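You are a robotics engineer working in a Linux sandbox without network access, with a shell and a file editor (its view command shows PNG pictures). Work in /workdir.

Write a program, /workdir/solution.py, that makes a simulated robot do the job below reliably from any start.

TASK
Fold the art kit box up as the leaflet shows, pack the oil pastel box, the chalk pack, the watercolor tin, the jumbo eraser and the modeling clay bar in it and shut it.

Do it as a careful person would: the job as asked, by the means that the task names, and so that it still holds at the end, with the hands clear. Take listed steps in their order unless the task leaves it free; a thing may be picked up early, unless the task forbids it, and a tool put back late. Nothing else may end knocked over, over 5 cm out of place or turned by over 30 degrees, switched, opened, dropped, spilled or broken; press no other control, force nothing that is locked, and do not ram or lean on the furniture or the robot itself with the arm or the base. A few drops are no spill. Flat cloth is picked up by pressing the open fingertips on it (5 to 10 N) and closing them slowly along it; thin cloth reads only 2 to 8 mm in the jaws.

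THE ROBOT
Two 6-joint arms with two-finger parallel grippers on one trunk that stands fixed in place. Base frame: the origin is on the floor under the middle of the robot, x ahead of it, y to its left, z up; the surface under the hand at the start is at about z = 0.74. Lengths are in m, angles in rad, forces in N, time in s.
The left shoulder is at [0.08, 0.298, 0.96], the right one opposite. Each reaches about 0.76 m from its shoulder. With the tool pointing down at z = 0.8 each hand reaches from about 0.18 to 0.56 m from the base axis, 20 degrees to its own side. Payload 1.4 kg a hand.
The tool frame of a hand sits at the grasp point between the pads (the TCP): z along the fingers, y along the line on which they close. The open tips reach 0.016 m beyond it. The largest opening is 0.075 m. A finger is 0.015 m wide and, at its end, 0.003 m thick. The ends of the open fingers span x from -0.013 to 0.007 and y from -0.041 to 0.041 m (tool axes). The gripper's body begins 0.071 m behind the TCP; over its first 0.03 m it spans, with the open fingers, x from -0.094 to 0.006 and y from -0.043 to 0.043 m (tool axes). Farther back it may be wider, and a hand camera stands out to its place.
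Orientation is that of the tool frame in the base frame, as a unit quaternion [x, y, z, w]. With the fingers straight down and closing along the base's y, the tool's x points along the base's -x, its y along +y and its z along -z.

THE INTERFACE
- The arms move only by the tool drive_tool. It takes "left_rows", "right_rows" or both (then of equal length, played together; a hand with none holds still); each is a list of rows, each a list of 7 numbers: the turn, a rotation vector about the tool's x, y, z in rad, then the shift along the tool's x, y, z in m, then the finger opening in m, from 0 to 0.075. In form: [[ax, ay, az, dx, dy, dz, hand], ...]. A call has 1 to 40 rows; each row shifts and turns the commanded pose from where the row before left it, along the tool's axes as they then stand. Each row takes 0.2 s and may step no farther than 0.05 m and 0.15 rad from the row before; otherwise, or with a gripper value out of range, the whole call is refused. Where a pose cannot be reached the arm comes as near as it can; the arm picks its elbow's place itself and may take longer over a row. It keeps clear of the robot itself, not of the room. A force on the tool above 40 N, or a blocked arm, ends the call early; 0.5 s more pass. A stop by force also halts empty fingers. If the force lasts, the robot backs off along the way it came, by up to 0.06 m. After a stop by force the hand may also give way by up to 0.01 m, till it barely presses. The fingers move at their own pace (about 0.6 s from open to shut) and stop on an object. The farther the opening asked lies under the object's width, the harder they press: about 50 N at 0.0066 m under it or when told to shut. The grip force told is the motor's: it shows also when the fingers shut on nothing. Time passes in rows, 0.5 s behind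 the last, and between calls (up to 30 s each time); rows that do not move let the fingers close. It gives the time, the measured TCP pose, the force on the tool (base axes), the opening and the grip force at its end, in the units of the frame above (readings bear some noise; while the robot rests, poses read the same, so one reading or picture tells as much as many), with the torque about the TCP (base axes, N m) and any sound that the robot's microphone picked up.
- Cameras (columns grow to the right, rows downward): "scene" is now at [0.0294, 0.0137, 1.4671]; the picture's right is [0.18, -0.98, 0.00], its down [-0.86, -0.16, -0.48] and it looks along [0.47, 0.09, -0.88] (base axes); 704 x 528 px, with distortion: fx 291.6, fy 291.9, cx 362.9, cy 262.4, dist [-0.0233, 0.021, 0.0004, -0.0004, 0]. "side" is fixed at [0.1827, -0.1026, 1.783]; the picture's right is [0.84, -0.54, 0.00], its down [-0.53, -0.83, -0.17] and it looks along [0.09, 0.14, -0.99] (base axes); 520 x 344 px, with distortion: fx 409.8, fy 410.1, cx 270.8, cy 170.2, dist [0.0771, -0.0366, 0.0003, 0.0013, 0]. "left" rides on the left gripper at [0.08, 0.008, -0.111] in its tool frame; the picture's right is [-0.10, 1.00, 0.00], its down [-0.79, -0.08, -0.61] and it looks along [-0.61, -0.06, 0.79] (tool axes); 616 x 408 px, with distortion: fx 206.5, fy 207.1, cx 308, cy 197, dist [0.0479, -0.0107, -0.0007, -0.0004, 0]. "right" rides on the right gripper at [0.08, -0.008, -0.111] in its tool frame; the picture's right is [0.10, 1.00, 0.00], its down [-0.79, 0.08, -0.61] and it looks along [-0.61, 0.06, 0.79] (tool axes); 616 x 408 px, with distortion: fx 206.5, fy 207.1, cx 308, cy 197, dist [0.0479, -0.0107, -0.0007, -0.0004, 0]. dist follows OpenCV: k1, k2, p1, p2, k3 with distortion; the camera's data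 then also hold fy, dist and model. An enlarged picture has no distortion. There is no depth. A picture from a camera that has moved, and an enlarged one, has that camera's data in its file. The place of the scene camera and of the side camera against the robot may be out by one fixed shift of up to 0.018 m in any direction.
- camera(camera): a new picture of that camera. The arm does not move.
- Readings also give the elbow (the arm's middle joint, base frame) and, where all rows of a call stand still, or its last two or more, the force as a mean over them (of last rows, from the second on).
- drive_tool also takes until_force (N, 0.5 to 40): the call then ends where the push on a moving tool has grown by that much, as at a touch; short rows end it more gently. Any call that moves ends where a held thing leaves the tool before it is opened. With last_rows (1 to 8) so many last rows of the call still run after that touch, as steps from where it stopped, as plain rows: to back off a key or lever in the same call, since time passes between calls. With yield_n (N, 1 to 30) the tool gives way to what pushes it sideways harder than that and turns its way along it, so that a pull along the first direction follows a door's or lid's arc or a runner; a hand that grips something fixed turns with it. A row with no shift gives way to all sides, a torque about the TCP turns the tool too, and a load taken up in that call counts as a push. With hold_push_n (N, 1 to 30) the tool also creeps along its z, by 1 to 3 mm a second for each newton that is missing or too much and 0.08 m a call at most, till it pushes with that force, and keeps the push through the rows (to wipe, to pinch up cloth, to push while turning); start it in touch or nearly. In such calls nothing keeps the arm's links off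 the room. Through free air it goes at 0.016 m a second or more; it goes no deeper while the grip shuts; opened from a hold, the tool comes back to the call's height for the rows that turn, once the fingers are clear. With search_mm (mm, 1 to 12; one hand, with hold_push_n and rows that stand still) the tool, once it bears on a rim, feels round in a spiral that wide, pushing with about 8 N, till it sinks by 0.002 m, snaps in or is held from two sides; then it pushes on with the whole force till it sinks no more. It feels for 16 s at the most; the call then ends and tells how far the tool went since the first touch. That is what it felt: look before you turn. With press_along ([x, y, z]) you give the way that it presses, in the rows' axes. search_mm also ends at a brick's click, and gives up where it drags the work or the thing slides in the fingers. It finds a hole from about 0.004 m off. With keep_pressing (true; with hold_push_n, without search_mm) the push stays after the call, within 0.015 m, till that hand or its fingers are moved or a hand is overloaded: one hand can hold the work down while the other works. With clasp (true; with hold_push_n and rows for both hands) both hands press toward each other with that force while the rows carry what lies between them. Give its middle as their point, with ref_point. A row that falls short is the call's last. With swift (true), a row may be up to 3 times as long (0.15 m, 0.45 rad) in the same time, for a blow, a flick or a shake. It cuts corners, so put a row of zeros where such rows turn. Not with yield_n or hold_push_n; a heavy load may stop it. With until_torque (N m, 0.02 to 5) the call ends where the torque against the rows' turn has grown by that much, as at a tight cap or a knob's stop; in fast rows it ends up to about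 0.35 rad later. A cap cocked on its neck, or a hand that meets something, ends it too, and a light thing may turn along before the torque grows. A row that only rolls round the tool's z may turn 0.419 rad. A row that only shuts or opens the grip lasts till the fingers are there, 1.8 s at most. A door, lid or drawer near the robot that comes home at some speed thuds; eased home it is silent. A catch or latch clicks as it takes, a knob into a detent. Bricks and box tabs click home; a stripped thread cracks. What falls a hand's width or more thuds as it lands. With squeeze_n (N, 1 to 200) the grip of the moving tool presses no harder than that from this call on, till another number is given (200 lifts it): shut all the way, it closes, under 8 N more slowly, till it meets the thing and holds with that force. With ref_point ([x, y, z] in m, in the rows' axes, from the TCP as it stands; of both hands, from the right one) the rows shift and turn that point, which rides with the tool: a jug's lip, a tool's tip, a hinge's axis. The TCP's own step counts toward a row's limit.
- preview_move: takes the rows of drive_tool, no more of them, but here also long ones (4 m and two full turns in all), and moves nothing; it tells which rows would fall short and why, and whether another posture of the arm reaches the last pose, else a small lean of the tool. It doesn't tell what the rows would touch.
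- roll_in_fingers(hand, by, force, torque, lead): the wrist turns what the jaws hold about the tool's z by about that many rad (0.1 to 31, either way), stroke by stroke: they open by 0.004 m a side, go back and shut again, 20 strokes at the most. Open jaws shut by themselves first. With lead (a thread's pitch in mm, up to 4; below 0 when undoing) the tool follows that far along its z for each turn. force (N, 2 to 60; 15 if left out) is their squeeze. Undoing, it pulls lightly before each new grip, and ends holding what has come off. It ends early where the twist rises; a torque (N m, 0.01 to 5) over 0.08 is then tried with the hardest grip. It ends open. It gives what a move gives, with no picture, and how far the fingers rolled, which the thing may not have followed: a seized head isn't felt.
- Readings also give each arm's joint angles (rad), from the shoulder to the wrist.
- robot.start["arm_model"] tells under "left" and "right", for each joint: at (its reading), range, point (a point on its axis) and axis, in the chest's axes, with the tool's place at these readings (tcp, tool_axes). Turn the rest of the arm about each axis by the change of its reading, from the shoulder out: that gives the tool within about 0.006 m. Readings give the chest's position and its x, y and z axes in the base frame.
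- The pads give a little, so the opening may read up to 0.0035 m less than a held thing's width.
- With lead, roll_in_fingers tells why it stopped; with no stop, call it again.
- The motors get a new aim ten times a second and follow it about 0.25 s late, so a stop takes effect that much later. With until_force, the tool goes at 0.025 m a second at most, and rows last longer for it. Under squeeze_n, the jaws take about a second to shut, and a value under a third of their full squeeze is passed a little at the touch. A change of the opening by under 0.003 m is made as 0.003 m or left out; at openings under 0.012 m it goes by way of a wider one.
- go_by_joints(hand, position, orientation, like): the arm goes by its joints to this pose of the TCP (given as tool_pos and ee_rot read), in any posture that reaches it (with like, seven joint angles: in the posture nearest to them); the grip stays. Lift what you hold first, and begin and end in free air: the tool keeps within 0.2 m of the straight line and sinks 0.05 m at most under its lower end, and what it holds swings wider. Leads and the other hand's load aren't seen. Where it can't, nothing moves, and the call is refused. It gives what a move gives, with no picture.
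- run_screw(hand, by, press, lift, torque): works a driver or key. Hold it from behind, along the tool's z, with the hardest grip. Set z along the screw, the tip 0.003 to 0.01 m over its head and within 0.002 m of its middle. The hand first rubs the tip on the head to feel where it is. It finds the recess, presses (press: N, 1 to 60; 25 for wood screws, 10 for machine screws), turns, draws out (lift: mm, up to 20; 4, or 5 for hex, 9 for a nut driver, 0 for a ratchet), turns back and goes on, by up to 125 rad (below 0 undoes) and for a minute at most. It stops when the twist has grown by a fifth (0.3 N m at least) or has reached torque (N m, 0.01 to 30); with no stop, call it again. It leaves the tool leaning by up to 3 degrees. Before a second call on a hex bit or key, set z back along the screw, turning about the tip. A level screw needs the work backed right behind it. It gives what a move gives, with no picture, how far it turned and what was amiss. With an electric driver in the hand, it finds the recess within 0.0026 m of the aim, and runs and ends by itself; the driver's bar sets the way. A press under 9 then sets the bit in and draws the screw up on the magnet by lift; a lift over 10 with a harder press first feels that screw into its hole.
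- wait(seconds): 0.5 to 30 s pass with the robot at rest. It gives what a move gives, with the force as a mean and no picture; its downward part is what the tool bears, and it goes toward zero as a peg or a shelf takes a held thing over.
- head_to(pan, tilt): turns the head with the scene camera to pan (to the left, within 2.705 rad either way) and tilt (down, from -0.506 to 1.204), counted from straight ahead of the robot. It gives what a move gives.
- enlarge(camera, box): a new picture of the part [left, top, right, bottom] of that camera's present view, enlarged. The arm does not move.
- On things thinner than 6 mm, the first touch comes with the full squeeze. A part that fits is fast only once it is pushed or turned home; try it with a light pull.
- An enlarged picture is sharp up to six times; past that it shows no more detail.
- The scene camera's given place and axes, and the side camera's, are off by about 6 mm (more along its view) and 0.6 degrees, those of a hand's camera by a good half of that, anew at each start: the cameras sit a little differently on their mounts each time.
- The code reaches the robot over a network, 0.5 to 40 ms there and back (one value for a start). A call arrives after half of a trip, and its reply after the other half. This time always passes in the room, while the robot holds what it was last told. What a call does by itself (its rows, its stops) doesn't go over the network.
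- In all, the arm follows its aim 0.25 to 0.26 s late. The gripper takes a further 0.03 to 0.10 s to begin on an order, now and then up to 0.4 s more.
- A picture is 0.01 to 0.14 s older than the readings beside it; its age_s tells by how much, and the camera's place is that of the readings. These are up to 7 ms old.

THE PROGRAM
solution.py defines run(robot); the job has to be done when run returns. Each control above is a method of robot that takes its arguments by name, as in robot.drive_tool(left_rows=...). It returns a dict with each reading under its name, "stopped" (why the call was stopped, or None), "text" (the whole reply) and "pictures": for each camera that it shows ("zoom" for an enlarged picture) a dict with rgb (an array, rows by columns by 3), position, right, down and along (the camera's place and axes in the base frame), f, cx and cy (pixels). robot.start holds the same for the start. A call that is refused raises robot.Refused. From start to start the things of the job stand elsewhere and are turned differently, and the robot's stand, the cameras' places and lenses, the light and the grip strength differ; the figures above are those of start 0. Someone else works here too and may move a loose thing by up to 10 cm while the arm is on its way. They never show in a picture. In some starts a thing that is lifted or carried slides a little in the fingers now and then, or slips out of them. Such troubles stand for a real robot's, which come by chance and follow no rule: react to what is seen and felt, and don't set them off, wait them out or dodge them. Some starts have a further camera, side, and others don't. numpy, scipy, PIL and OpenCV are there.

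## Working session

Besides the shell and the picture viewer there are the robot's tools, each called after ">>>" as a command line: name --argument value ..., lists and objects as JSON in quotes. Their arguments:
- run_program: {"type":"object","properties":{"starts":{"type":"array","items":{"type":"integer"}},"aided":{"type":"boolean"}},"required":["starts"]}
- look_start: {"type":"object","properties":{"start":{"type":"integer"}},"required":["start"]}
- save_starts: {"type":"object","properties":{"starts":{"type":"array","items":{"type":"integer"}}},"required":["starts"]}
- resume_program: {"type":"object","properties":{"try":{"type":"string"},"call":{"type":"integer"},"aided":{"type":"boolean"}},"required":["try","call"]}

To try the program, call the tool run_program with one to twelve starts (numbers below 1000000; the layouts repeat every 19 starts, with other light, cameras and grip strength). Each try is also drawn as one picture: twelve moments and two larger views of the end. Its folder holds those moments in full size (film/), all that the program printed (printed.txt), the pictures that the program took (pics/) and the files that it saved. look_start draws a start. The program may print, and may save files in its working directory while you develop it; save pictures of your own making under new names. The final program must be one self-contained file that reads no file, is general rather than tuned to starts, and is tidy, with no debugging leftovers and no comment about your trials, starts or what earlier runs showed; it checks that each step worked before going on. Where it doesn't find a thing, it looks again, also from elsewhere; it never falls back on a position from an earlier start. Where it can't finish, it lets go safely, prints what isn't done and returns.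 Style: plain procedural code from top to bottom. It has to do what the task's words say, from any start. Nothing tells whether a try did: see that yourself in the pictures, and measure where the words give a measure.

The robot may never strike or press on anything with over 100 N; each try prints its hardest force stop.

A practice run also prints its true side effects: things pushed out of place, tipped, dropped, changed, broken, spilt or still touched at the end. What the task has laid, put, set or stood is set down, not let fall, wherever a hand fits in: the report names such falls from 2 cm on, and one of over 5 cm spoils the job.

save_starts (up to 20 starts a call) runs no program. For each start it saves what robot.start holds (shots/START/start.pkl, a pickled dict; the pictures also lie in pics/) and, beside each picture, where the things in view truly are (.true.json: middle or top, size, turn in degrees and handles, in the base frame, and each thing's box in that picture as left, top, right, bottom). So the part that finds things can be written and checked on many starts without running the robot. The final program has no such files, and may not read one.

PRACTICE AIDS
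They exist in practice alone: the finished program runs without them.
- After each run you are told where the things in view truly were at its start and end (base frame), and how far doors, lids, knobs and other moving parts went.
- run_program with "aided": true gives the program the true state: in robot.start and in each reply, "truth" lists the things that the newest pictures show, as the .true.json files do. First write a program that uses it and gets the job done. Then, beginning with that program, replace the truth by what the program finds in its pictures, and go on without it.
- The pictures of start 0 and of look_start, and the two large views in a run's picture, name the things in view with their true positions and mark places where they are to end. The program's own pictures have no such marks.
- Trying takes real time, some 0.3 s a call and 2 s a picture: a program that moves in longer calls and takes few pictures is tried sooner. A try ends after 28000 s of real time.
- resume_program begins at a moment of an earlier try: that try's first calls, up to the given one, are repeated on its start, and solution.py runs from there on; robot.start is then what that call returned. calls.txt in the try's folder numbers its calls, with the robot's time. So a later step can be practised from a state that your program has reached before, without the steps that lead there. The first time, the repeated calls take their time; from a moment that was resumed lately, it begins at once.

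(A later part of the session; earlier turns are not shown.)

```bash
cd /workdir; cat src/e_fold.py
```

```text
# ---------------------------------------------------------------- folding

def pad(point, out, along, lean, slant, yaw=0, w=75, force=(0, 0, 0), other=(0, 0, 0)):
    """The pad of the finger on the side `out` at a point. The tool's x lies about along `along`;
    the wrist leans by `lean` toward `out` and by `slant` toward `along`."""
    out, along = swing(yaw, out, along), swing(yaw, along, -out)
    down = swing(slant, -Z, -along)
    R = axes(swing(lean, down, -out), swing(slant, along, -Z))
    return stop(point, R, w, force, np.sign(R[:, 1] @ out), other)


def press_on(hand, spot, R, force):
    """Set the shut fingers gently on a spot and lean on it."""
    spot = spot + S['floor'][hand] * Z
    move(hand, *[stop(spot + z * Z, R) for z in (9, 6.5, 4, 1.5, -1)], stop(spot, R, force=force))
    return lambda f: stop(spot, R, force=f)


def plan_stroke(after, ways, spots, force, step=30, sweeps=()):
    """Of these ways (cost, hand, stops) take the best, while the other hand holds the box on one of the spots.
    `after` holds the angles that the creases should keep."""
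    cost, hand, stops, spot, R, gap = choose(ways, spots, force, box_cloud(*[S['angles'] | a for a in ({}, *sweeps)]))
    return dict(cost=cost, hand=hand, stops=stops, spot=spot, R=R, force=force, step=step, after=after)


def make_stroke(hand, stops, spot, R, force, step, **_):
    holder = OTHER[hand]
    print('plan', round(_['cost'], 2), hand, ints(in_box(carry(stops['near'][0]['T'], TIP))), (S['box'][:3, :3].T @ stops['near'][0]['T'][:3, [0, 2]]).T.round(2).tolist(), spot, R[:, [0, 2]].T.round(2).tolist())
    travel({hand: stops['near'][0], holder: stop(spot + 12 * Z, R)})
    hold = press_on(holder, spot, R, force * Z)
    if 'land' in stops:
        move(hand, *stops['land'], step=3)
    if 'feel' in stops:
        move(hand, *stops['feel'], rest=1); st('feel', [hand])
        off = np.clip(fingertip(hand)[2] - S['floor'][hand], -8, 8)
        S['floor'][hand] += off / 2
        stops = {stage: [dict(p, T=raised(p, off)['T']) for p in path] for stage, path in stops.items()}
    go({hand: stops['push'], holder: [hold(force * Z), hold(force)]}, step); st('push')
    move(hand, *stops['fold'], step=step); st('fold')
    if 'seat' in stops:
        for p in stops['seat']:
            move(hand, p, step=8, rest=3); st('seat')
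    go({hand: stops['leave'], holder: [hold(force * [0.5, 0.5, 1]), hold(force * Z)]})
    move(holder, hold(0 * Z), raised(hold(0 * Z), 10)); st('off')


def lift_ways(out, hinge, length, places, radial, tangential, top):
    """Ways to catch the edge of a flat panel with the tip of a pad and bend it up by `top` degrees."""
    def stops(hand, along, place, slant):
        def at(angle, force=(0, 0, 0), off=0, up=0):
            point = (hinge + off) * out + place * np.cross(Z, out) + length * swing(angle, out)
            return pad(point + (up + S['floor'][hand]) * Z, out, along, 6, slant, 12 * np.sign(slant), 75, force)

        def pushing(angle, share=1):
            return at(angle, share * (min(0.2 + angle / 18, 1) * tangential * swing(angle + 90, out)
                                      - radial * swing(angle, out)))

        return dict(near=[at(0, off=9, up=12)], land=[at(0, off=9, up=-1.5)], feel=[at(0, -5 * Z, off=9)],
                    push=[at(0, -2 * Z, off=3, up=-1), at(0, -2 * Z - radial * out, up=-1)],
                    fold=[pushing(a) for a in np.linspace(0, top, 8)[1:]],
                    leave=[pushing(0.7 * top, 0.4), at(top / 2), at(top / 2, off=10)])

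    return [(abs(slant - 4) / 25 + abs(place) / 100, hand, stops(hand, s * np.cross(Z, out), place, slant))
            for hand in HANDS for s in (1, -1) for place in places for slant in (8, 15, -8)]


def side_stops(hand, out, along, v, slant, now):
    """A pad catches the edge of a side wall, which stands at `now` degrees, and presses it nearly flat on the floor."""
    edge = 52.6
    height = edge * np.sin(np.radians(now))
    depth = min(height, 12)

    def at(angle, force=(0, 0, 0), off=0, up=0, w=75):
        radius = edge - (depth + 2) * (angle > 90)
        point = (SIDE_U + off) * out + v * V + radius * swing(angle, out) - depth * (angle <= 90) * Z
        return pad(point + (up + S['floor'][hand]) * Z, out, along, 6, slant, 12 * np.sign(slant), w, force)

    def pushing(angle, radial, tangential):
        force = tangential * swing(angle + 90, out) - radial * swing(angle, out)
        return at(angle, force, up=2 * (angle > 90), w=np.interp(angle, [75, 120], [75, 34]))

    down = 2 * Z * (height <= depth)
    return dict(near=[at(now, off=9, up=12)], land=[at(now, off=9, up=-1.5)],
                push=[at(now, -down, off=3, up=-1), at(now, -down / 2 - 5 * out, up=-1)],
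                fold=[pushing(a, np.clip(5 / np.tan(np.radians(a)), 1.5, 8), min(1 + (a - now) / 4, 5.3))
                      for a in np.r_[now + 8:124:12]]
                + [pushing(133, 2, 6.5), pushing(141, 3, 11), pushing(149, 3, 15)] + [pushing(156, 3, 17)] * 35,
                leave=[pushing(135, 1, 5), pushing(110, 0, 2), at(80, w=40), at(80, off=12, up=5, w=40)])


def floor_spots(out, depths, widths=(-30, 0, 30)):
    """Spots on the box's floor, so far toward `out`; the farther, the better."""
    return [(*(d * out + w * np.cross(Z, out) + CARD * Z), (max(depths) - d) / 200 + abs(w) / 100)
            for d in depths for w in widths]


def plan_side(side):
    out, now = U if side == 'far' else -U, S['angles'][side]
    if now < 6:
        return plan_stroke({side: 14}, lift_ways(out, SIDE_U, 52.6, (-35, 0, 35), 9.5, 5.5, 42),
                           floor_spots(out, (-20, 5, 30)), 5.5 * out - 18 * Z)
    ways = [(abs(slant - 4) / 25 + abs(v) / 100, hand, side_stops(hand, out, along, v, slant, now))
            for hand in HANDS for along in (V, -V) for v in (-35, 0, 35) for slant in (8, 16, 24, -8, -16)]
    return plan_stroke({side: 86, side + ' front': -28, side + ' back': -28}, ways, floor_spots(out, (-70, -45, -20)), 3 * out - 14 * Z)


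def ear_stops(out, end, along, lean, slant, roll):
    """The outer finger sweeps the ear in, the inner one takes over, and both pinch it against its wall."""
    R = axes(swing(lean, swing(slant, -Z, -along), -out), swing(roll, swing(slant, along, -Z), out))
    middle = 103 + 12 * np.tan(np.radians(lean))
    lead = 5 + 20 * np.tan(np.radians(45 - slant)) if along @ end > 0 else 6

    def at(u, v, z, w, push=0, angle=0):
        return stop(u * out + (v + lead) * end + z * Z, R, w, push * swing(angle, -out, -end))

    return dict(near=[at(126, 126, 65, 70)], push=[at(126, 126, 20, 70), at(100, 128, 18, 60)],
                fold=[at(84, 130, 18, 56, 1), at(68, 126, 18, 46, 1.2, 25), at(56, 112, 20, 38, 1.2, 55),
                      at(50, 82, 24, 38, 1.2, 90), at(54, 112, 24, 42), at(62, 140, 24, 50), at(118, 140, 26, 66),
                      at(116, 116, 28, 70, 1, 60), at(113, 92, 32, 72, 1.5, 80),
                      at(112, 75, 32, 68, 1.5, 90), at(middle, 58, 31, 55, 1.2, 90),
                      at(middle, 48, 30, 35, 0.6, 90)] + [at(middle, 48, 30, 17)] * 3,
                leave=[at(middle, 58, 30, 55), at(111, 80, 32, 70), at(112, 102, 34, 72), at(112, 106, 78, 72)])


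def plan_ear(ear):
    out, end = U if 'far' in ear else -U, V if 'front' in ear else -V
    ways = [(max(5 - lean, 0) / 10 + max(lean - 5, 0) / 20 + abs(roll) / 25 + abs(tilt - (30 if s > 0 else 10)) / 20, hand,
             ear_stops(out, end, s * end, lean, s * tilt, roll))
            for hand in HANDS for s in (1, -1) for lean in (0, -8, 8, -16, 16) for tilt in (25, 15, 35, 5, -5)
            for roll in (0, -15, 15)]
    spots = [(*(u * out + v * end + CARD * Z), np.hypot(u, v) / 150) for u in (-50, 0) for v in (-50, -10)]
    return plan_stroke({ear: 83}, ways, spots, -12 * Z, 15)


def inner_wall(u, front, top, inner, radius):
    """A point on the inner wall, so far from its crease."""
    return (u * U + FRONT_V * V + CARD / 2 * Z + WALL * swing(front, V) + 6.4 * swing(front + top, V)
            + radius * swing(front + top + inner, V))


def crease_stops(hand, along, u, slant):
    """The jaws slip over the inner wall; one fingertip holds the front wall down while they bend its top crease."""
    _, v, z = inner_wall(u, *[S['angles'][name] for name in ('front', 'top', 'inner')], 50.2) - FRONT_V * V
    now, length = np.degrees(np.arctan2(z, v)), np.hypot(v, z)

    def edge(angle, depth, lean, w, radial=0, tangential=0, off=0):
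        point = u * U + (FRONT_V + off) * V + length * swing(angle, V) - depth * swing(lean, Z, V)
        force = tangential * swing(angle + 90, V) - radial * swing(angle, V)
        return pad(point + S['floor'][hand] * Z, V, along, lean, slant, 0, w, force)

    def wall(angle, radius, lean, w, down=0, up=0):
        point = u * U + FRONT_V * V + radius * swing(angle, V) + (CARD + up + S['floor'][hand]) * Z
        return pad(point, -V, along, -lean, slant, 0, w, -down * Z)

    return dict(near=[edge(now, -2, 6, 60, off=10)], land=[edge(now, 12, 6, 60, off=10)],
                push=[edge(now, 12, 6, 60, off=3), edge(now, 12, 6, 60, 3)],
                fold=[edge(now + 12, 12, 14, 60, 4, 2.5), edge(now / 2 + 38, 14, 14, 60, 2, 2.7), edge(62, 14, 10, 56, 1, 2.7)]
                + [edge(80, 14, 6, 50, 0.5, 2.7)] * 8 + [edge(55, 18, 20, 50, 0, 1), edge(29, 22, 38, 50)]
                + [wall(53, 42, 38, 42), wall(37, 42, 37, 34, 1), wall(27, 42, 28, 30, 4), wall(14, 42, 13, 26, 7),
                   wall(0, 43, 0, 22, 10), wall(0, 48, 0, 11, 10)] + [wall(0, 53, 0, 0, 9)] * 3 + [wall(0, 53, -22, 0, 9)] * 8,
                leave=[wall(0, 53, 0, 0, 5), wall(0, 48, 4, 25, 2), wall(0, 42, 8, 55, up=8), wall(0, 42, 8, 55, up=85)])


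def raise_stops(hand, along, u, slant):
    """A pad against the creased top of the front wall stands that wall up."""
    now = [S['angles'][name] for name in ('front', 'top', 'inner')]
    outside = max(inner_wall(u, *now, r)[1] for r in (0, 53)) + 10

    def at(v, z, force=(0, 0, 0)):
        return pad([u, v, z + S['floor'][hand]], V, along, 5, slant, 0, 75, force)

    def pushing(angle, inward):
        _, v, z = inner_wall(u, angle, 0, 0, -6.4)
        return at(v + 1.5 + 15 / np.tan(np.radians(angle)) * (angle > 85), max(z - 17, 3), max(2 - angle / 30, 0) * Z - inward * V)

    first = max(now[0] + 8, 22)
    low = max(WALL * np.sin(np.radians(first)) - 15.5, 3)
    return dict(near=[at(outside, 45)], push=[at(outside, low), at(outside - 15, low, -V)],
                fold=[pushing(first, 5), pushing(first, 9), pushing(first, 9)]
                + [pushing(a, np.interp(a, [40, 70], [9, 6.5])) for a in np.linspace(first, 82, 7)[1:]],
                leave=[pushing(62, 3), pushing(45, 0), at(146, 40), at(150, 100)])


def roll_stops(hand, along, u, slant):
    """The outer finger stands the front wall up and backs it; the inner one takes the inner wall over and down."""
    def at(v, z, lean, w, push=0, other=(0, 0), down=0):
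        return pad([u, v, z + S['floor'][hand]], V, along, lean, slant, 0, w, [0, -push, -down], [0, *other])

    free = at(105, 27, 0, 34)
    return dict(near=[at(180, 58, 50, 54)], push=[at(180, 33, 50, 54), at(164, 33, 50, 54)],
                fold=[at(135, 32, 50, 54, 0, (-1.5, -0.3)), at(110, 31, 50, 54, 0, (-2, -1.5)),
                      at(93, 29, 51, 54, 5, (-1.5, -1.5)), at(93, 29, 41, 53, 4, (-0.5, -4)),
                      at(93, 28, 31, 52, 2.5, (0, -6.5)), at(93, 27, 18, 47, 3, (3, -8.5)),
                      at(93, 26, 3, 38, 7, (5, -8)), at(100, 25, -14, 34, 9, (7.5, -7)),
                      at(99, 25, -14, 22, 9, (8, -7)), at(94, 25, -12, 8, 1, down=8), at(94, 25, -12, 8, 1, down=8)],
                seat=[at(97, 25, -17, 12, 1, down=10), at(100, 26, -21, 15, 1, down=12), at(103, 27, -25, 18, 1, down=14), at(105, 27, -25, 22, 1, down=14), at(106, 27, -25, 26, 1, down=8)],
                leave=[at(107, 27, -15, 32), free, raised(free, 55), raised(free, 90)])


def plan_front(_):
    def ways(stops, slants):
        return [(abs(slant) / 20 + abs(u) / 60, hand, stops(hand, along, u, slant))
                for hand in HANDS for along in (U, -U) for u in (-25, 0, 25) for slant in slants]

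    front, top = S['angles']['front'], S['angles']['top']
    if on_panel('inner', (0, 201))[2] < 13:
        return plan_stroke(dict(front=10, top=4, inner=3), lift_ways(V, FRONT_V, 109.7, (-25, 0, 25), 9, 3, 44),
                           floor_spots(V, (-20, 5, 30)), 5 * V - 18 * Z)
    if top < 30:
        return plan_stroke(dict(front=10, top=54, inner=3), ways(crease_stops, (0, 8, -8, 16, -16)),
                           floor_spots(V, (-50, -25, 0)), 2 * V - 16 * Z, 15)
    if front < 30:
        return plan_stroke(dict(front=43, top=55, inner=3), ways(raise_stops, (0, 10, -10, 20, -20)),
                           floor_spots(V, (-60, -40, -20)), 3 * V - 18 * Z, 15)
    return plan_stroke(dict.fromkeys(('far', 'near', 'far front', 'near front', 'front'), 90) | dict(top=82, inner=97),
                       ways(roll_stops, (0, 10, -10, 20, -20)),
                       floor_spots(V, (-65, -45)), 2 * V - 18 * Z, 15)


def on_panel(name, point, **angles):
    """Where a point (u, v) of the flat blank has gone, with these creases at other angles than now."""
    return carry(panel_frames(S['angles'] | angles)[name], [*point, CARD / 2])


def lid_stops(hand, along, u, slant, lean):
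    """A pad goes under the flap and bends the lid up; then the jaws take the flap and draw the back wall after it."""
    def at(back, lid, w=75, push=0, pull=0, off=0, depth=26):
        angle = back + lid
        leaning = np.interp(angle, [20, 64, 90], [lean, 27, 4])
        edge = on_panel('flap', (u, -361.7), back=back, lid=lid)
        point = edge - depth * swing(max(angle, 90 - leaning), -V) - (1.5 + off) * swing(leaning, V)
        point[2] = max(point[2], 10) + S['floor'][hand]
        return pad(point, -V, along, leaning, slant, 0, w, push * swing(angle + 90, -V) + pull * swing(angle, -V))

    now = S['angles']['back'], S['angles']['lid']
    return dict(near=[at(*now, off=22, depth=-20)], push=[at(*now, off=22), at(*now, off=5)],
                fold=[at(*state, push=1.2) for state in np.linspace([now[0], now[1] + 8, 75], [8, 56, 30], 7)]
                + [at(8, 56, 0, 1)] * 4 + [at(*state, 0, 1, 8) for state in np.linspace([14, 52], [66, 24], 5)]
                + [at(66, 24, 0, 1, 8)] * 12,
                leave=[at(50, 26, 0, 0.3, 1), at(32, 28, 0)] + [at(32, 28, 50, off=22)] * 2 + [at(32, 28, 50, off=22, depth=-25)])


def behind_lid(u, back, lid, along_lid, off=0):
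    """A point behind the lid's outer face, so far from its hinge."""
    return on_panel('lid', (u, -144.8 - along_lid), back=back, lid=lid) - (1.5 + off) * swing(back + lid + 90, -V)


def back_stops(hand, along, u, slant, lean):
    """The shut fingers push the lid upright, come in low behind it, wedge the back wall up and press it home."""
    def at(v, z, push=0):
        return pad([u, v, z + S['floor'][hand]], -V, along, lean, slant, 0, 0, push * V)

    def on_lid(*place, push=0):
        return at(*behind_lid(u, *place)[1:], push)

    now = S['angles']['back'], S['angles']['lid']
    low = np.clip(WALL * np.sin(np.radians(now[0])) - 5, 8, 16)
    return dict(near=[on_lid(*now, 240, 30)], push=[on_lid(*now, 195, 30), on_lid(*now, 190, 10)],
                fold=[on_lid(*place, push=0.6) for place in ((32, 35, 190), (44, 46, 185), (46, 42, 125))]
                + [at(-155, 75, 0.6), at(-163, low + 6, 0.6), at(-150, low, 1), at(-135, low, 2), at(-120, low + 6, 4),
                   at(-108, 30, 5.5), at(-100, 36, 6.5)] + [at(-93, 40, 8.5)] * 32,
                leave=[at(-110, 34, 4), at(-150, 30), at(-205, 60), at(-250, 130)])


def plan_back(_):
    spots = floor_spots(-V, (-55, -35, -10, 20))
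    if on_panel('flap', (0, -361.7))[2] < 18:
        return plan_stroke(dict(back=4, lid=5), lift_ways(-V, FRONT_V, 270, (-40, 0, 40), 5, 1.3, 36), spots, -2 * V - 16 * Z)
    if S['angles']['back'] < 13:
        ways = [(abs(slant) / 20 + abs(u) / 100 + (50 - lean) / 20, hand, lid_stops(hand, along, u, slant, lean))
                for hand in HANDS for along in (U, -U) for u in (-40, 0, 40) for slant in (0, 12, -12, 24, -24)
                for lean in (50, 40, 30)]
        return plan_stroke(dict(back=30, lid=27), ways, floor_spots(-V, (-5, 15, 40)), -22 * Z, sweeps=[dict(back=80, lid=12)])
    ways = [(abs(slant) / 20 + abs(u) / 60 + abs(45 - lean) / 10, hand, back_stops(hand, along, u, slant, lean))
            for hand in HANDS for along in (U, -U) for u in (-30, 0, 30) for slant in (0, 12, -12, 24, -24)
            for lean in (45, 38)]
    return plan_stroke(dict(back=42, lid=27), ways, spots, -3 * V - 20 * Z, sweeps=[dict(back=91, lid=a) for a in (0, 22)])


def lid_axes(**angles):
    """The direction from the lid's hinge to its flap, and the normal of its inner face."""
    frame = panel_frames(S['angles'] | angles)['lid']
    return -frame[:3, 1], frame[:3, 2]


def wing_bend_stops(side, tilt, facing, first, last):
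    """The jaws take a wing by its top corner and turn it about its crease."""
    out, (up, inward) = U if side == 'far' else -U, lid_axes()
    root = on_panel('lid', (107 * out[0], -276 + tilt / 4))

    def at(tool, wing, w, back=0):
        along = swing(tool, out, inward)
        R = axes(-swing(tilt, up, along), facing * swing(tilt, along, -up))
        return stop(root + (27 - tilt / 15) * swing(wing, out, inward) - back * R[:, 2], R, w)

    now = S['angles'][side + ' wing']
    first = max(first, now)
    return dict(near=[at(first, now, 50, 50)], push=[at(first, now, 50), at(first, now, 50)],
                fold=[at(first, (first + now) / 2, 20)] + [at(first, first, 0)] * 3
                + [at(a, a, 0) for a in np.linspace(first, last, 9)[1:]] + [at(last, last, 0)] * 10,
                leave=[at(a, a, 0) for a in np.linspace(last, 70, 4)] + [at(70, 70, 36)] * 2 + [at(70, 70, 36, 55)])


def wing_press_stops(side, tilt, facing):
    """One finger goes behind the lid; the other pushes the wing over and presses it flat against the lid."""
    out, (up, inward) = U if side == 'far' else -U, lid_axes()
    root = on_panel('lid', (107 * out[0], -279 + tilt / 4))
    R = axes(-swing(tilt, up, out), facing * swing(tilt, out, -up))

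    def at(beyond, over, w, push=0, lift=0):
        return stop(root + (beyond + 6) * out + over * inward + lift * up, R, w, -push * out, np.sign(R[:, 1] @ inward))

    return dict(near=[at(38, 30, 52, lift=45)], push=[at(38, 30, 52), at(20, 30, 52)],
                fold=[at(0, 32, 46, 2.8), at(-14, 30, 36, 5.5), at(-24, 24, 26, 5), at(-28, 12, 12, 2)] + [at(-28, 5, 0)] * 15,
                leave=[at(-26, 25, 30), at(-10, 48, 60), at(10, 55, 70), at(25, 55, 70, lift=45)])


def flap_stops(along, u, slant, low):
    """The jaws take the flap and turn it about its crease, while the lid leans back to `low` degrees."""
    back, lid, now = (S['angles'][name] for name in ('back', 'lid', 'flap'))

    def at(flap, w, away=0):
        give = max(back + lid - low, 0) * np.clip((flap - now) / 55, 0, 1) / 2
        angles = dict(back=back - give, lid=lid - give, flap=flap)
        frame = panel_frames(S['angles'] | angles)['flap']
        R = axes(swing(slant, frame[:3, 1], -along), swing(slant, along, frame[:3, 1]))
        return stop(on_panel('flap', (u, -339), **angles) - away * R[:, 2], R, w)

    return dict(near=[at(now, 60, 50)], push=[at(now, 60), at(now, 60)],
                fold=[at(now, 0)] * 4 + [at(a, 0) for a in np.linspace(now, 118, 7)[1:]] + [at(118, 0)] * 12,
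                leave=[at(85, 0), at(58, 0), at(58, 50), at(58, 50), at(58, 50, 50)])


def plan_wing(wing):
    side, spots = wing.split()[0], floor_spots(-V, (-10, 20, 50), (-50, 0, 50))
    if S['angles']['back'] < 30:
        return plan_back('back')
    if S['angles'][wing] < 55:
        ways = [(first / 60 + (130 - last) / 20, hand, wing_bend_stops(side, tilt, facing, first, last))
                for hand in HANDS for tilt, facing in ((0, -1), (15, -1), (30, -1), (45, 1), (60, 1))
                for first in (0, 20, 40) for last in (130, 120)]
        return plan_stroke({wing: 70, 'back': S['angles']['back']}, ways, spots, -20 * Z, 20)
    ways = [(0, hand, wing_press_stops(side, tilt, facing))
            for hand in HANDS for tilt, facing in ((0, -1), (15, -1), (30, -1), (35, 1), (45, 1), (60, 1))]
    return plan_stroke({wing: 100, 'back': S['angles']['back']}, ways, spots, (2 if side == 'far' else -2) * U - 20 * Z, 20)


def plan_flap(_):
    ways = [(abs(slant) / 20 + abs(u) / 50 + (low - 20) / 20, hand, flap_stops(along, u, slant, low))
            for hand in HANDS for along in (U, -U) for u in (-40, 0, 40) for slant in (0, 15, -15) for low in (50, 35, 20)]
    tops = [(*SUPPLIES[name]['slot'], CARD + SUPPLIES[name]['size'][2], 0) for name in S['packed'] if SUPPLIES[name]['squeeze'] > 10]
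    return plan_stroke(dict(back=12, lid=24, flap=62), ways, tops or floor_spots(-V, (-50, -20, 10), (-50, 0, 50)), -(9 if tops else 12) * Z, 20)


def shut_stops(hand, along, u, slant):
    """The upper finger bears on the lid near its hinge, which keeps the back wall up; the lower one ends behind that wall."""
    def at(back, lid, along_lid, push=0, off=0, lean=45, backing=0):
        point = behind_lid(u, back, lid, along_lid, off + 3) + S['floor'][hand] * Z
        return pad(point, V, along, -lean, slant, 0, 52, push * swing(back + lid + 90, -V), backing * V)

    back, lid = S['angles']['back'], S['angles']['lid']
    return dict(near=[at(back, lid, 235, off=25)], push=[at(back, lid, 175, off=25), at(back, lid, 170, off=5)],
                fold=[at(b, a, d, f) for b, a, d, f in ((30, 35, 165, 0.4), (48, 47, 160, 0.6), (52, 44, 100, 0.8), (58, 42, 40, 2),
                                                        (74, 44, 40, 3), (90, 48, 40, 4.2), (90, 58, 40, 5))],
                back=[at(90, 58, 40, 3, backing=2), at(90, 58, 40, 3, backing=4), at(90, 60, 40, 4, backing=7),
                      at(90, 69, 40, 6.5, lean=41, backing=7), at(90, 80, 40, 7.5, lean=36, backing=7)], down=[at(90, 90, 40, 8, lean=25)],
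                leave=[at(90, 90, 40, 0, lean=25), at(90, 90, 40, off=50, lean=25)])


def tuck_stops(hand, along, u, slant):
    """A fingertip backs the front wall, then pushes the flap in behind it and presses the lid down."""
    def at(point, force=(0, 0, 0), lean=48):
        return pad(np.add(point, S['floor'][hand] * Z), V, along, lean, slant, 0, 0, force)

    def on_flap(lid, flap, push=0, off=0):
        outward = -swing(180 + lid + flap, -V)
        point = on_panel('flap', (u, -317.5 - 28), back=90, lid=lid, flap=flap) + (3 + off) * outward
        return at(point, -push * outward)

    now = S['angles']['flap']
    return dict(near=[at([u, 115, 70])], back=[at([u, 115, 35]), at([u, 97, 35]), at([u, 95, 35], -1.5 * V)],
                over=[at([u, 140, 45]), at([u, 155, 100]), at([u, 130, 160]), on_flap(60, now, off=12)],
                fold=[on_flap(60, now + 10, 2), on_flap(60, 85, 5.5), on_flap(61, 104, 7), on_flap(70, 106, 7), on_flap(80, 106, 7)],
                off=[on_flap(80, 100, 4), at([u, 105, 72]), at([u, 105, 115], lean=30), at([u, 65, 115], lean=20)],
                press=[at([u, 65, 85], lean=20), at([u, 65, 60], -4 * Z, 20), at([u, 65, 56], -7 * Z, 20)],
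                leave=[at([u, 65, 58], lean=20), at([u, 65, 120], lean=20)])


def plan_shut(_):
    options = [(abs(slant) / 20 + abs(u) / 40, along, u, slant) for along in (U, -U) for u in (-20, 0, 20) for slant in (0, 12, -12, 24, -24)]
    right, left = (reachable([(cost, hand, stops(hand, *rest)) for cost, *rest in options])[0]
                   for hand, stops in (('right', shut_stops), ('left', tuck_stops)))
    return dict(cost=right[0] + left[0], right=right[2], left=left[2], after=dict(back=89, lid=92, flap=87))


def shut(right, left, **_):
    for w in (right, left): print('plan', ints(in_box(carry(w['fold'][0]['T'], TIP))), (S['box'][:3, :3].T @ w['fold'][0]['T'][:3, [0, 2]]).T.round(2).tolist())
    travel({'right': right['near'][0], 'left': left['near'][0]})
    go({'right': right['push'], 'left': left['back']}, 15); st('push')
    move('right', *right['fold'], step=15, rest=2); st('lid')
    move('left', *left['over']); st('over')
    for p, q in zip(left['fold'], right['back']):
        go({'left': [p], 'right': [q]}, 8, rest=2); st('tuck')
    go({'left': left['off'], 'right': right['down']}, 12); st('off')
    move('left', *left['press'], step=5, rest=15); st('press')
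    go({'left': left['leave'], 'right': right['leave']}, 15); st('leave')
```

```bash
cd /workdir; cat src/d_see.py
```

```text
# ---------------------------------------------------------------- seeing
# A view is an enlarged picture with the true pose of its camera ('eye'). The box is found in views by
# laying its edges over them. What is fitted is a row of numbers; several rows are tried at once.

CREASES = list(PANELS)[1:]


def nudge(x):
    """Poses for rows of six numbers: a turn in degrees and a shift in mm."""
    R = Rotation.from_rotvec(np.radians(x[..., :3]).reshape(-1, 3)).as_matrix()
    return pose(R.reshape(x.shape[:-1] + (3, 3)), x[..., 3:] / 1000)


def slid(T, x):
    """The pose T, slid over the table by rows of three numbers: u and v in mm and a turn in degrees."""
    return T @ pose(turn(2, np.radians(x[..., 2])), x[..., :3] * [0.001, 0.001, 0])


def grid(*ranges):
    return np.stack(np.meshgrid(*ranges, indexing='ij'), -1).reshape(-1, len(ranges))


def span(reach, step):
    return np.arange(-reach, reach + step / 2, step)


def camera_pose(picture):
    R = Rotation.from_matrix(np.column_stack([picture[k] for k in ('right', 'down', 'along')]))
    return pose(R.as_matrix(), picture['position'])


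def pixels(view, points, eye):
    """Where points of the room lie in a view, as column and row."""
    rays = carry(np.linalg.inv(eye), points)
    return rays[..., :2] / np.maximum(rays[..., 2:], 0.01) * view['f'] + [view['cx'], view['cy']]


def take_view(camera, points):
    """A picture of the part of a camera's field that holds these points of the room."""
    whole = S['lens'][camera]
    eye = true_pose(camera) @ S['mount'][camera] if camera in HANDS else S['mount'][camera]
    size, spots = whole['size'], pixels(whole, points, eye)
    low = np.clip(spots.min(0) - 8, 0, size * 0.8)
    high = np.clip(spots.max(0) + 8, low + size * 0.2, size)
    view = dict(call('enlarge', camera=camera, box=[int(n) for n in (*low, *high)])['pictures']['zoom'], camera=camera, eye=eye)
    view['light'] = np.log(view['rgb'].mean(2, dtype=np.float32) + 20)
    view['scale'] = view['f'] / np.linalg.norm(np.mean(points, 0) - eye[:3, 3]) / 1000      # pixels for a mm
    if camera in HANDS:
        view['joints'] = joints_under_load(camera)
    return view


def in_picture(view, spots):
    """Which of these pixels are in the view and not hidden by the camera's own gripper."""
    x, y = np.moveaxis((spots - [view['cx'], view['cy']]) / view['f'], -1, 0)
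    free = (np.abs(x) > np.minimum(0.2 + y, 0.65)) | (view['camera'] not in HANDS)
    return free & ((spots > 3) & (spots < np.array(view['light'].shape[::-1]) - 3)).all(-1)


def sample(image, spots):
    x, y = np.moveaxis(np.clip(spots - 0.5, 0, np.array(image.shape[::-1]) - 1), -1, 0)
    return map_coordinates(image, [y, x], order=1)


def frames_for(angles):
    """The panels' frames, stacked, for rows of crease angles."""
    frames = panel_frames(dict(zip(CREASES, np.moveaxis(angles, -1, 0))))
    return np.stack(np.broadcast_arrays(*frames.values()), -3)


def eye_over_panels(box, frames, eye):
    """The camera's place against each panel, as if that lay flat in the blank."""
    return carry(np.linalg.inv(frames), 1000 * carry(np.linalg.inv(box), eye[..., :3, 3])[..., None, :])


def rim_in_sight(box, frames, eye, chosen):
    """Which of the chosen rim points are on a cut edge or a contour, with no panel before or behind them."""
    eyes = eye_over_panels(box, frames, eye) - CARD / 2 * Z
    inner = eyes[..., 2] > 0
    own, beyond = RIM_PANEL[chosen], RIM_BEYOND[chosen]
    seen = (beyond < 0) | (inner[..., own] != inner[..., beyond])
    points = carry(frames[..., own, :, :], RIM[chosen])
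    for k in range(len(PANELS)):
        flat = (points - frames[..., k, None, :3, 3]) @ frames[..., k, :3, :3] - CARD / 2 * Z
        e = eyes[..., k, None, :]
        share = flat[..., 2] / (flat[..., 2] - e[..., 2] + 1e-9)
        seen &= (own == k) | (beyond == k) | (np.abs(share) < 0.003) | (share > 1) | (panel_at(flat + share[..., None] * (e - flat)) != k)
    return seen


def rim_pixels(view, box, frames, eye, chosen):
    """Where the chosen rim points lie in a view, on the faces toward the camera, and the way out across the edge."""
    own = RIM_PANEL[chosen]
    inner = eye_over_panels(box, frames, eye)[..., own, 2:] > CARD / 2
    face = RIM[chosen] + np.where(inner, 0.5, -0.5) * CARD * Z
    eye = (np.linalg.inv(box) @ eye)[..., None, :, :]
    spots, ahead = (pixels(view, carry(frames[..., own, :, :], p) / 1000, eye)
                    for p in (face, face + np.cross(Z, RIM_OUT[chosen])))
    return spots, unit((ahead - spots)[..., ::-1] * [-1, 1] + 1e-9) * np.where(inner, 1, -1)


def contrast(view, spots, ways, blur):
    """How well (1 at most) the picture gets darker across these edge points, within about `blur` mm."""
    sigma = max(blur * view['scale'], 0.8)
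    if blur not in view:
        view[blur] = cv2.GaussianBlur(view['light'], (0, 0), sigma * 0.7)
    step = sample(view[blur], spots - sigma * ways) - sample(view[blur], spots + sigma * ways)
    return np.clip(step / 0.25, -0.4, 1)


def support(view, box, angles, eye, blur, chosen):
    """How well a view bears out each of these boxes, sets of angles or camera poses."""
    frames = frames_for(angles)
    seen = rim_in_sight(box.reshape(-1, 4, 4).mean(0), frames, eye.reshape(-1, 4, 4).mean(0), chosen)
    ever = seen.reshape(-1, len(chosen)).any(0)
    spots, ways = rim_pixels(view, box, frames, eye, chosen[ever])
    return ((contrast(view, spots, ways, blur) - 0.3) * (seen[..., ever] & in_picture(view, spots))).sum(-1)


def best_of(rows, score):
    return rows[np.concatenate([score(part) for part in np.array_split(rows, len(rows) // 1000 + 1)]).argmax()]


def edge_misses(view, spots, ways, reach):
    """How far (pixels) beyond these points the picture's edge lies, and whether there is one within `reach` mm."""
    reach = max(reach * view['scale'], 2)
    steps = np.linspace(-reach, reach, 33)
    drop = sum(side * sample(view['light'], spots[:, None] + (steps[:, None] - side * 0.8) * ways[:, None]
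                             + aside * ways[:, None, ::-1] * [1, -1]) for side in (1, -1) for aside in (-1.5, 0, 1.5)) / 3
    best = (np.minimum(drop, 0.3 + drop / 3) * np.exp(-(steps / reach) ** 2)).argmax(1)
    weight = np.maximum(drop, 0) ** 2 * (np.abs(steps - steps[best, None]) < 1.2)
    return weight @ steps / (weight.sum(1) + 1e-9), drop[np.arange(len(best)), best] > 0.05


def settle(views, model, x, mean, spread, reaches):
    """Change x till the edges of model(x) = (box, angles, eyes) lie on those in the views."""
    for reach in reaches:
        box, angles, eyes = model(x + np.r_[[0 * x], np.diag(spread) / 100])
        frames, slopes, misses = frames_for(angles), [], []
        for view, eye in zip(views, eyes):
            seen = np.flatnonzero(rim_in_sight(box[0], frames.reshape(-1, len(PANELS), 4, 4)[0], eye[0], np.arange(len(RIM))))
            spots, ways = rim_pixels(view, box, frames, eye, seen)
            miss, found = edge_misses(view, spots[0], ways[0], reach)
            found &= in_picture(view, spots[0])
            slopes.append(100 * ((spots[1:] - spots[0]) * ways[0]).sum(-1).T[found] / view['scale'])
            misses.append(miss[found] / view['scale'])
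        slopes, misses, change = np.concatenate(slopes), np.concatenate(misses), 0 * x
        for tolerance in np.array([1, 0.5, 0.25, 0.2]) * reach:
            weighted = slopes.T / (1 + ((misses - slopes @ change) / tolerance) ** 2) / 4
            change = np.linalg.solve(weighted @ slopes + np.eye(len(x)), weighted @ misses + (mean - x) / spread)
        x = x + change * spread
    return x


def box_points(*states):
    """Points of the room that the box spans, as it stands and with these other angles."""
    return in_room(np.concatenate([carry(frames_for(angle_row(**state))[RIM_PANEL], RIM) for state in ({}, *states)]))


def angle_row(**other):
    return np.array([(S['angles'] | other)[name] for name in CREASES], float)


def table_view():
    return take_view('scene', grid([0.17, 0.75], [-0.62, 0.42], [S['box'][2, 3]]))


def search_box(views, reach, degrees):
    """Look for the box, folded as it is, within so many mm and degrees of where it was."""
    for blur, every, rows in ((9, 4, grid(span(reach, 12), span(reach, 12), span(degrees, 4))),
                              (3, 2, grid(span(12, 3), span(12, 3), span(4, 1)))):
        S['box'] = slid(S['box'], best_of(rows, lambda x: sum(
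            support(v, slid(S['box'], x), angle_row(), v['eye'], blur, np.arange(0, len(RIM), every)) for v in views)))


def search_angles(views, names):
    """Try these creases through their ranges, a few at a time, with a liking for the angles that are expected."""
    lid = grid(np.arange(0, 100, 6.), np.arange(0, 196, 3.))
    groups = {('front', 'top', 'inner'): np.r_[grid(np.arange(0, 71, 5.), np.arange(0, 91, 10.), [2]), [[90, 82, 97]]],
              ('back', 'lid'): (lid @ [[1, -1], [0, 1]])[np.abs(lid[:, 1] - lid[:, 0] - 47) < 54]}
    groups |= {(name,): grid(np.arange(-44, 112, 4.)) for name in CREASES if not any(name in group for group in groups)}
    for group in [group for group in groups if set(group) & set(names)]:
        now = angle_row()
        rows = np.tile(now, (len(groups[group]) + 1, 1))
        rows[1:, [CREASES.index(name) for name in group]] = groups[group]
        every = 1 + int(np.log10(len(rows)) - 1)
        best = best_of(rows, lambda rows: -np.abs(rows - now).sum(1) / 10 + every * sum(
            support(v, S['box'], rows, v['eye'], 1 + 1.5 * every, np.arange(0, len(RIM), every)) for v in views))
        S['angles'] = S['angles'] | dict(zip(CREASES, best))


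def refine_box(views, names):
    """Fit the box's place and angles closely; gives the share of its outline that the views bear out."""
    def model(x):
        return slid(S['box'], x), x[:, 3:17], [view['eye'] @ nudge(x[:, 17 + 6 * k:23 + 6 * k]) for k, view in enumerate(views)]

    mean = np.r_[0, 0, 0, angle_row(), np.zeros(6 * len(views))]
    x = settle(views, model, mean, mean, np.r_[10, 10, 3, np.where(np.isin(CREASES, names), 4, np.where(np.abs(angle_row()) < 0.5, 0.05, 1)), ([0.1] * 3 + [0.5] * 3) * len(views)], (7, 5, 3.5, 2.5))
    box, angles, eyes = model(x[None])
    S['box'], S['angles'] = box[0], S['angles'] | dict(zip(CREASES, angles[0]))
    found, frames = [], frames_for(angles[0])
    for view, eye in zip(views, eyes):
        spots, ways = rim_pixels(view, box[0], frames, eye[0], np.flatnonzero(rim_in_sight(box[0], frames, eye[0], np.arange(len(RIM)))))
        found += list(contrast(view, spots, ways, 2)[in_picture(view, spots)] > 0.3)
    return np.sum(found) / max(len(found), 100)


def locate(views, names, reach, degrees):
    search_box(views, reach, degrees)
    search_angles(views, names)
    S['match'] = refine_box(views, names)
    return S['match'] > 0.7


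def look(names=(), expected={}):
    """From the parked hands and the head, see where the box is and how far these creases are folded."""
    points = box_points(expected)
    travel({h: parked(h) for h in HANDS})
    before = S['box'], S['angles'] | expected
    views = [take_view(camera, np.r_[points - 0.02, points + 0.02]) for camera in ('scene', *HANDS)]
    S['box'], S['angles'] = before
    if not locate(views, names, 24, 8):
        S['box'], S['angles'] = before
        if not locate([table_view(), *views[1:]], CREASES, 144, 44):
            S['box'], S['angles'] = before
            raise Trouble('the box is not to be seen')


def find_leaflet(view):
    """The leaflet's foot is the straight line beyond the blank that is bright behind and dark in front."""
    def steps(rows, ys):
        foot = carry(slid(S['box'], rows)[:, None], grid([0], ys, [0.005]))
        spots = pixels(view, foot, view['eye'])
        return contrast(view, spots, np.array([0, 1]), 6) * in_picture(view, spots) * (panel_at(in_box(foot + 0.008 * U)) < 0)

    turned = np.degrees(np.arctan2(S['box'][1, 0], S['box'][0, 0]))
    rows = grid(np.arange(130, 400, 3.), [0], span(40, 2))
    rows = np.c_[heading(rows[:, 2:] - turned)[:, :2] * rows[:, :1], rows[:, 2] - turned]
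    row = best_of(rows, lambda rows: steps(rows, span(0.25, 0.01)).sum(1))
    ys = span(0.5, 0.01)
    runs = label(median_filter(steps(row[None], ys)[0], 9) > 0.3)[0]
    ys = ys[runs == np.bincount(runs, runs > 0).argmax()]
    S['leaflet'], S['leaflet width'] = slid(S['box'], row) @ pose(np.eye(3), ys.mean() * V), np.ptp(ys) + 0.02


# ---------------------------------------------------------------- calibrating

def view_stops(hand, tips, points, count):
    """Unlike postures, with the fingertips at one of these places, from which a hand's camera sees the points."""
    tilts = [-Z] + [swing(t, -Z, heading(a)) for t in (18, 36) for a in range(0, 360, 45)]
    R = np.array([axes(z, heading(a)) for z in tilts for a in range(0, 360, 30)])
    T = pose(R, tips[:, None] - R @ TIP).reshape(-1, 4, 4)
    q = joints_for(hand, T)
    c = balls(hand, q, 0)
    rays = carry(np.linalg.inv(T @ S['mount'][hand])[:, None], points)
    x, y = np.moveaxis(rays[..., :2] / np.maximum(rays[..., 2:], 0.01), -1, 0)
    sight = ((np.abs(x) < 1.4) & (y > -0.9) & (np.abs(x) > 0.2 + y) & (y < 0.4)).mean(1)
    sight *= (margin(q) > 0.12) & (room_around(c) > 0.045) & (c[..., 2] - RADII > TABLE + 0.07).all(1)
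    good = sight >= min(0.45, sight.max())
    T, q = T[good], q[good] * [3, 3, 2, 2, 2, 1]
    apart, chosen = cdist(q, q), [sight[good].argmax()]
    while len(chosen) < count:
        chosen.append(apart[chosen].min(0).argmax())
    return [dict(parked(hand), T=T[k]) for k in sorted(chosen, key=lambda k: q[k, 5])]


def fit_calibration(views):
    """Find the joints' errors, the cameras' mounts and the blank's place from these views of the flat blank."""
    def model(x):
        arms = dict(zip(HANDS, np.moveaxis(x[:, 9:45].reshape(-1, 2, 3, 6), 0, 2)))
        mounts = {h: S['mount'][h] @ nudge(arms[h][2]) for h in HANDS} | {'scene': S['mount']['scene'] @ nudge(x[:, 3:9])}
        eyes = []
        for k, view in enumerate(views):
            eye, h = mounts[view['camera']], view['camera']
            if h in HANDS:
                q = view['joints']
                eye = tool_at(h, q + np.radians(arms[h][0] + arms[h][1] * weight_torques(h, q))) @ eye
            eyes.append(eye @ nudge(x[:, 45 + 6 * k:51 + 6 * k]))
        return slid(S['box'], x), angle_row(), eyes

    mean = np.r_[np.zeros(9), np.tile(np.r_[np.zeros(6), np.degrees(SAG), np.zeros(6)], 2), np.zeros(6 * len(views))]
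    arm = [2] * 6 + [0.01, 0.05, 0.05, 0.15, 0.15, 0.1] + [0.35] * 3 + [3] * 3
    spread = np.r_[30, 30, 3, [0.6] * 3, [12] * 3, arm, arm, ([0.06] * 3 + [0.3] * 3) * len(views)]
    x, tries = mean.copy(), grid(span(10, 1.25), span(10, 1.25), span(5, 2.5), [0], [0], span(20, 20))
    for k, eye in enumerate(model(mean[None])[2]):
        if views[k]['camera'] in HANDS:
            x[45 + 6 * k:51 + 6 * k] = best_of(tries, lambda rows: support(
                views[k], S['box'], angle_row(), eye @ nudge(rows), 5, np.arange(0, len(RIM), 3)))
    x = settle(views, model, x, mean, spread, (12, 12, 8, 6, 4, 3, 2.5, 2.5))
    box, _, eyes = model(x[None])
    S['box'], S['mount']['scene'] = box[0], S['mount']['scene'] @ nudge(x[3:9])
    for h, (offset, sag, mount) in zip(HANDS, x[9:45].reshape(2, 3, 6)):
        S['offset'][h], S['sag'][h], S['mount'][h] = np.radians(offset), np.radians(sag), S['mount'][h] @ nudge(mount)
    return x, eyes


def card_colour(view):
    spots = pixels(view, in_room(PANEL_POINTS['floor']), view['eye'])
    colour = np.percentile([sample(channel, spots[in_picture(view, spots)]) for channel in view['rgb'].transpose(2, 0, 1)], 70, axis=1)
    return colour / colour.mean()


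def calibrate():
    """Find the flat blank and the leaflet, and learn from the blank how the arms and cameras truly stand."""
    travel({h: parked(h) for h in HANDS})
    call('head_to', pan=-0.15, tilt=1.12)
    S['mount']['scene'] = camera_pose(call('camera', camera='scene')['pictures']['scene'])
    for _ in range(3):
        table = table_view()
        search_box([table], 240, 60)
        find_leaflet(table)
        views = [take_view(camera, box_points()) for camera in ('scene', *HANDS)]
        S['white'] = {view['camera']: card_colour(view) for view in views}
        for hand in HANDS:
            for p in view_stops(hand, in_room(grid([-100, 0, 90], [-220, -110, 0, 110], [90, 150])), box_points()[RIM_BEYOND < 0][::8], 9):
                travel({hand: p})
                views.append(take_view(hand, box_points()))
            travel({hand: parked(hand)})
        before, table = S['box'], table_view()
        search_box([table], 144, 44)
        if np.all(np.array(distance(before, S['box'])) < [0.007, 0.04]):
            break
    S['dev'] = fit_calibration(views)[0]
    find_leaflet(dict(table, eye=S['mount']['scene']))
    for h in HANDS:
        S['aim'][h]['T'] = true_pose(h)


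def begin(robot):
    S.update(robot=robot, reading=robot.start, told={}, aim={}, slip={}, box=pose(np.eye(3), [0.42, -0.12, TABLE]),
             angles=dict.fromkeys(PANELS, 0), offset=dict.fromkeys(HANDS, np.zeros(6)), sag=dict.fromkeys(HANDS, SAG),
             floor=dict.fromkeys(HANDS, 0), supplies={}, packed=set())
    S['lens'] = {camera: dict(f=p['f'], cx=p['cx'], cy=p['cy'], size=np.array(p['rgb'].shape[1::-1]))
                 for camera, p in robot.start['pictures'].items()}
    S['mount'] = {h: np.linalg.inv(read_pose(h)) @ camera_pose(robot.start['pictures'][h]) for h in HANDS}
    for h in HANDS:
        start_from_reading(h)
```

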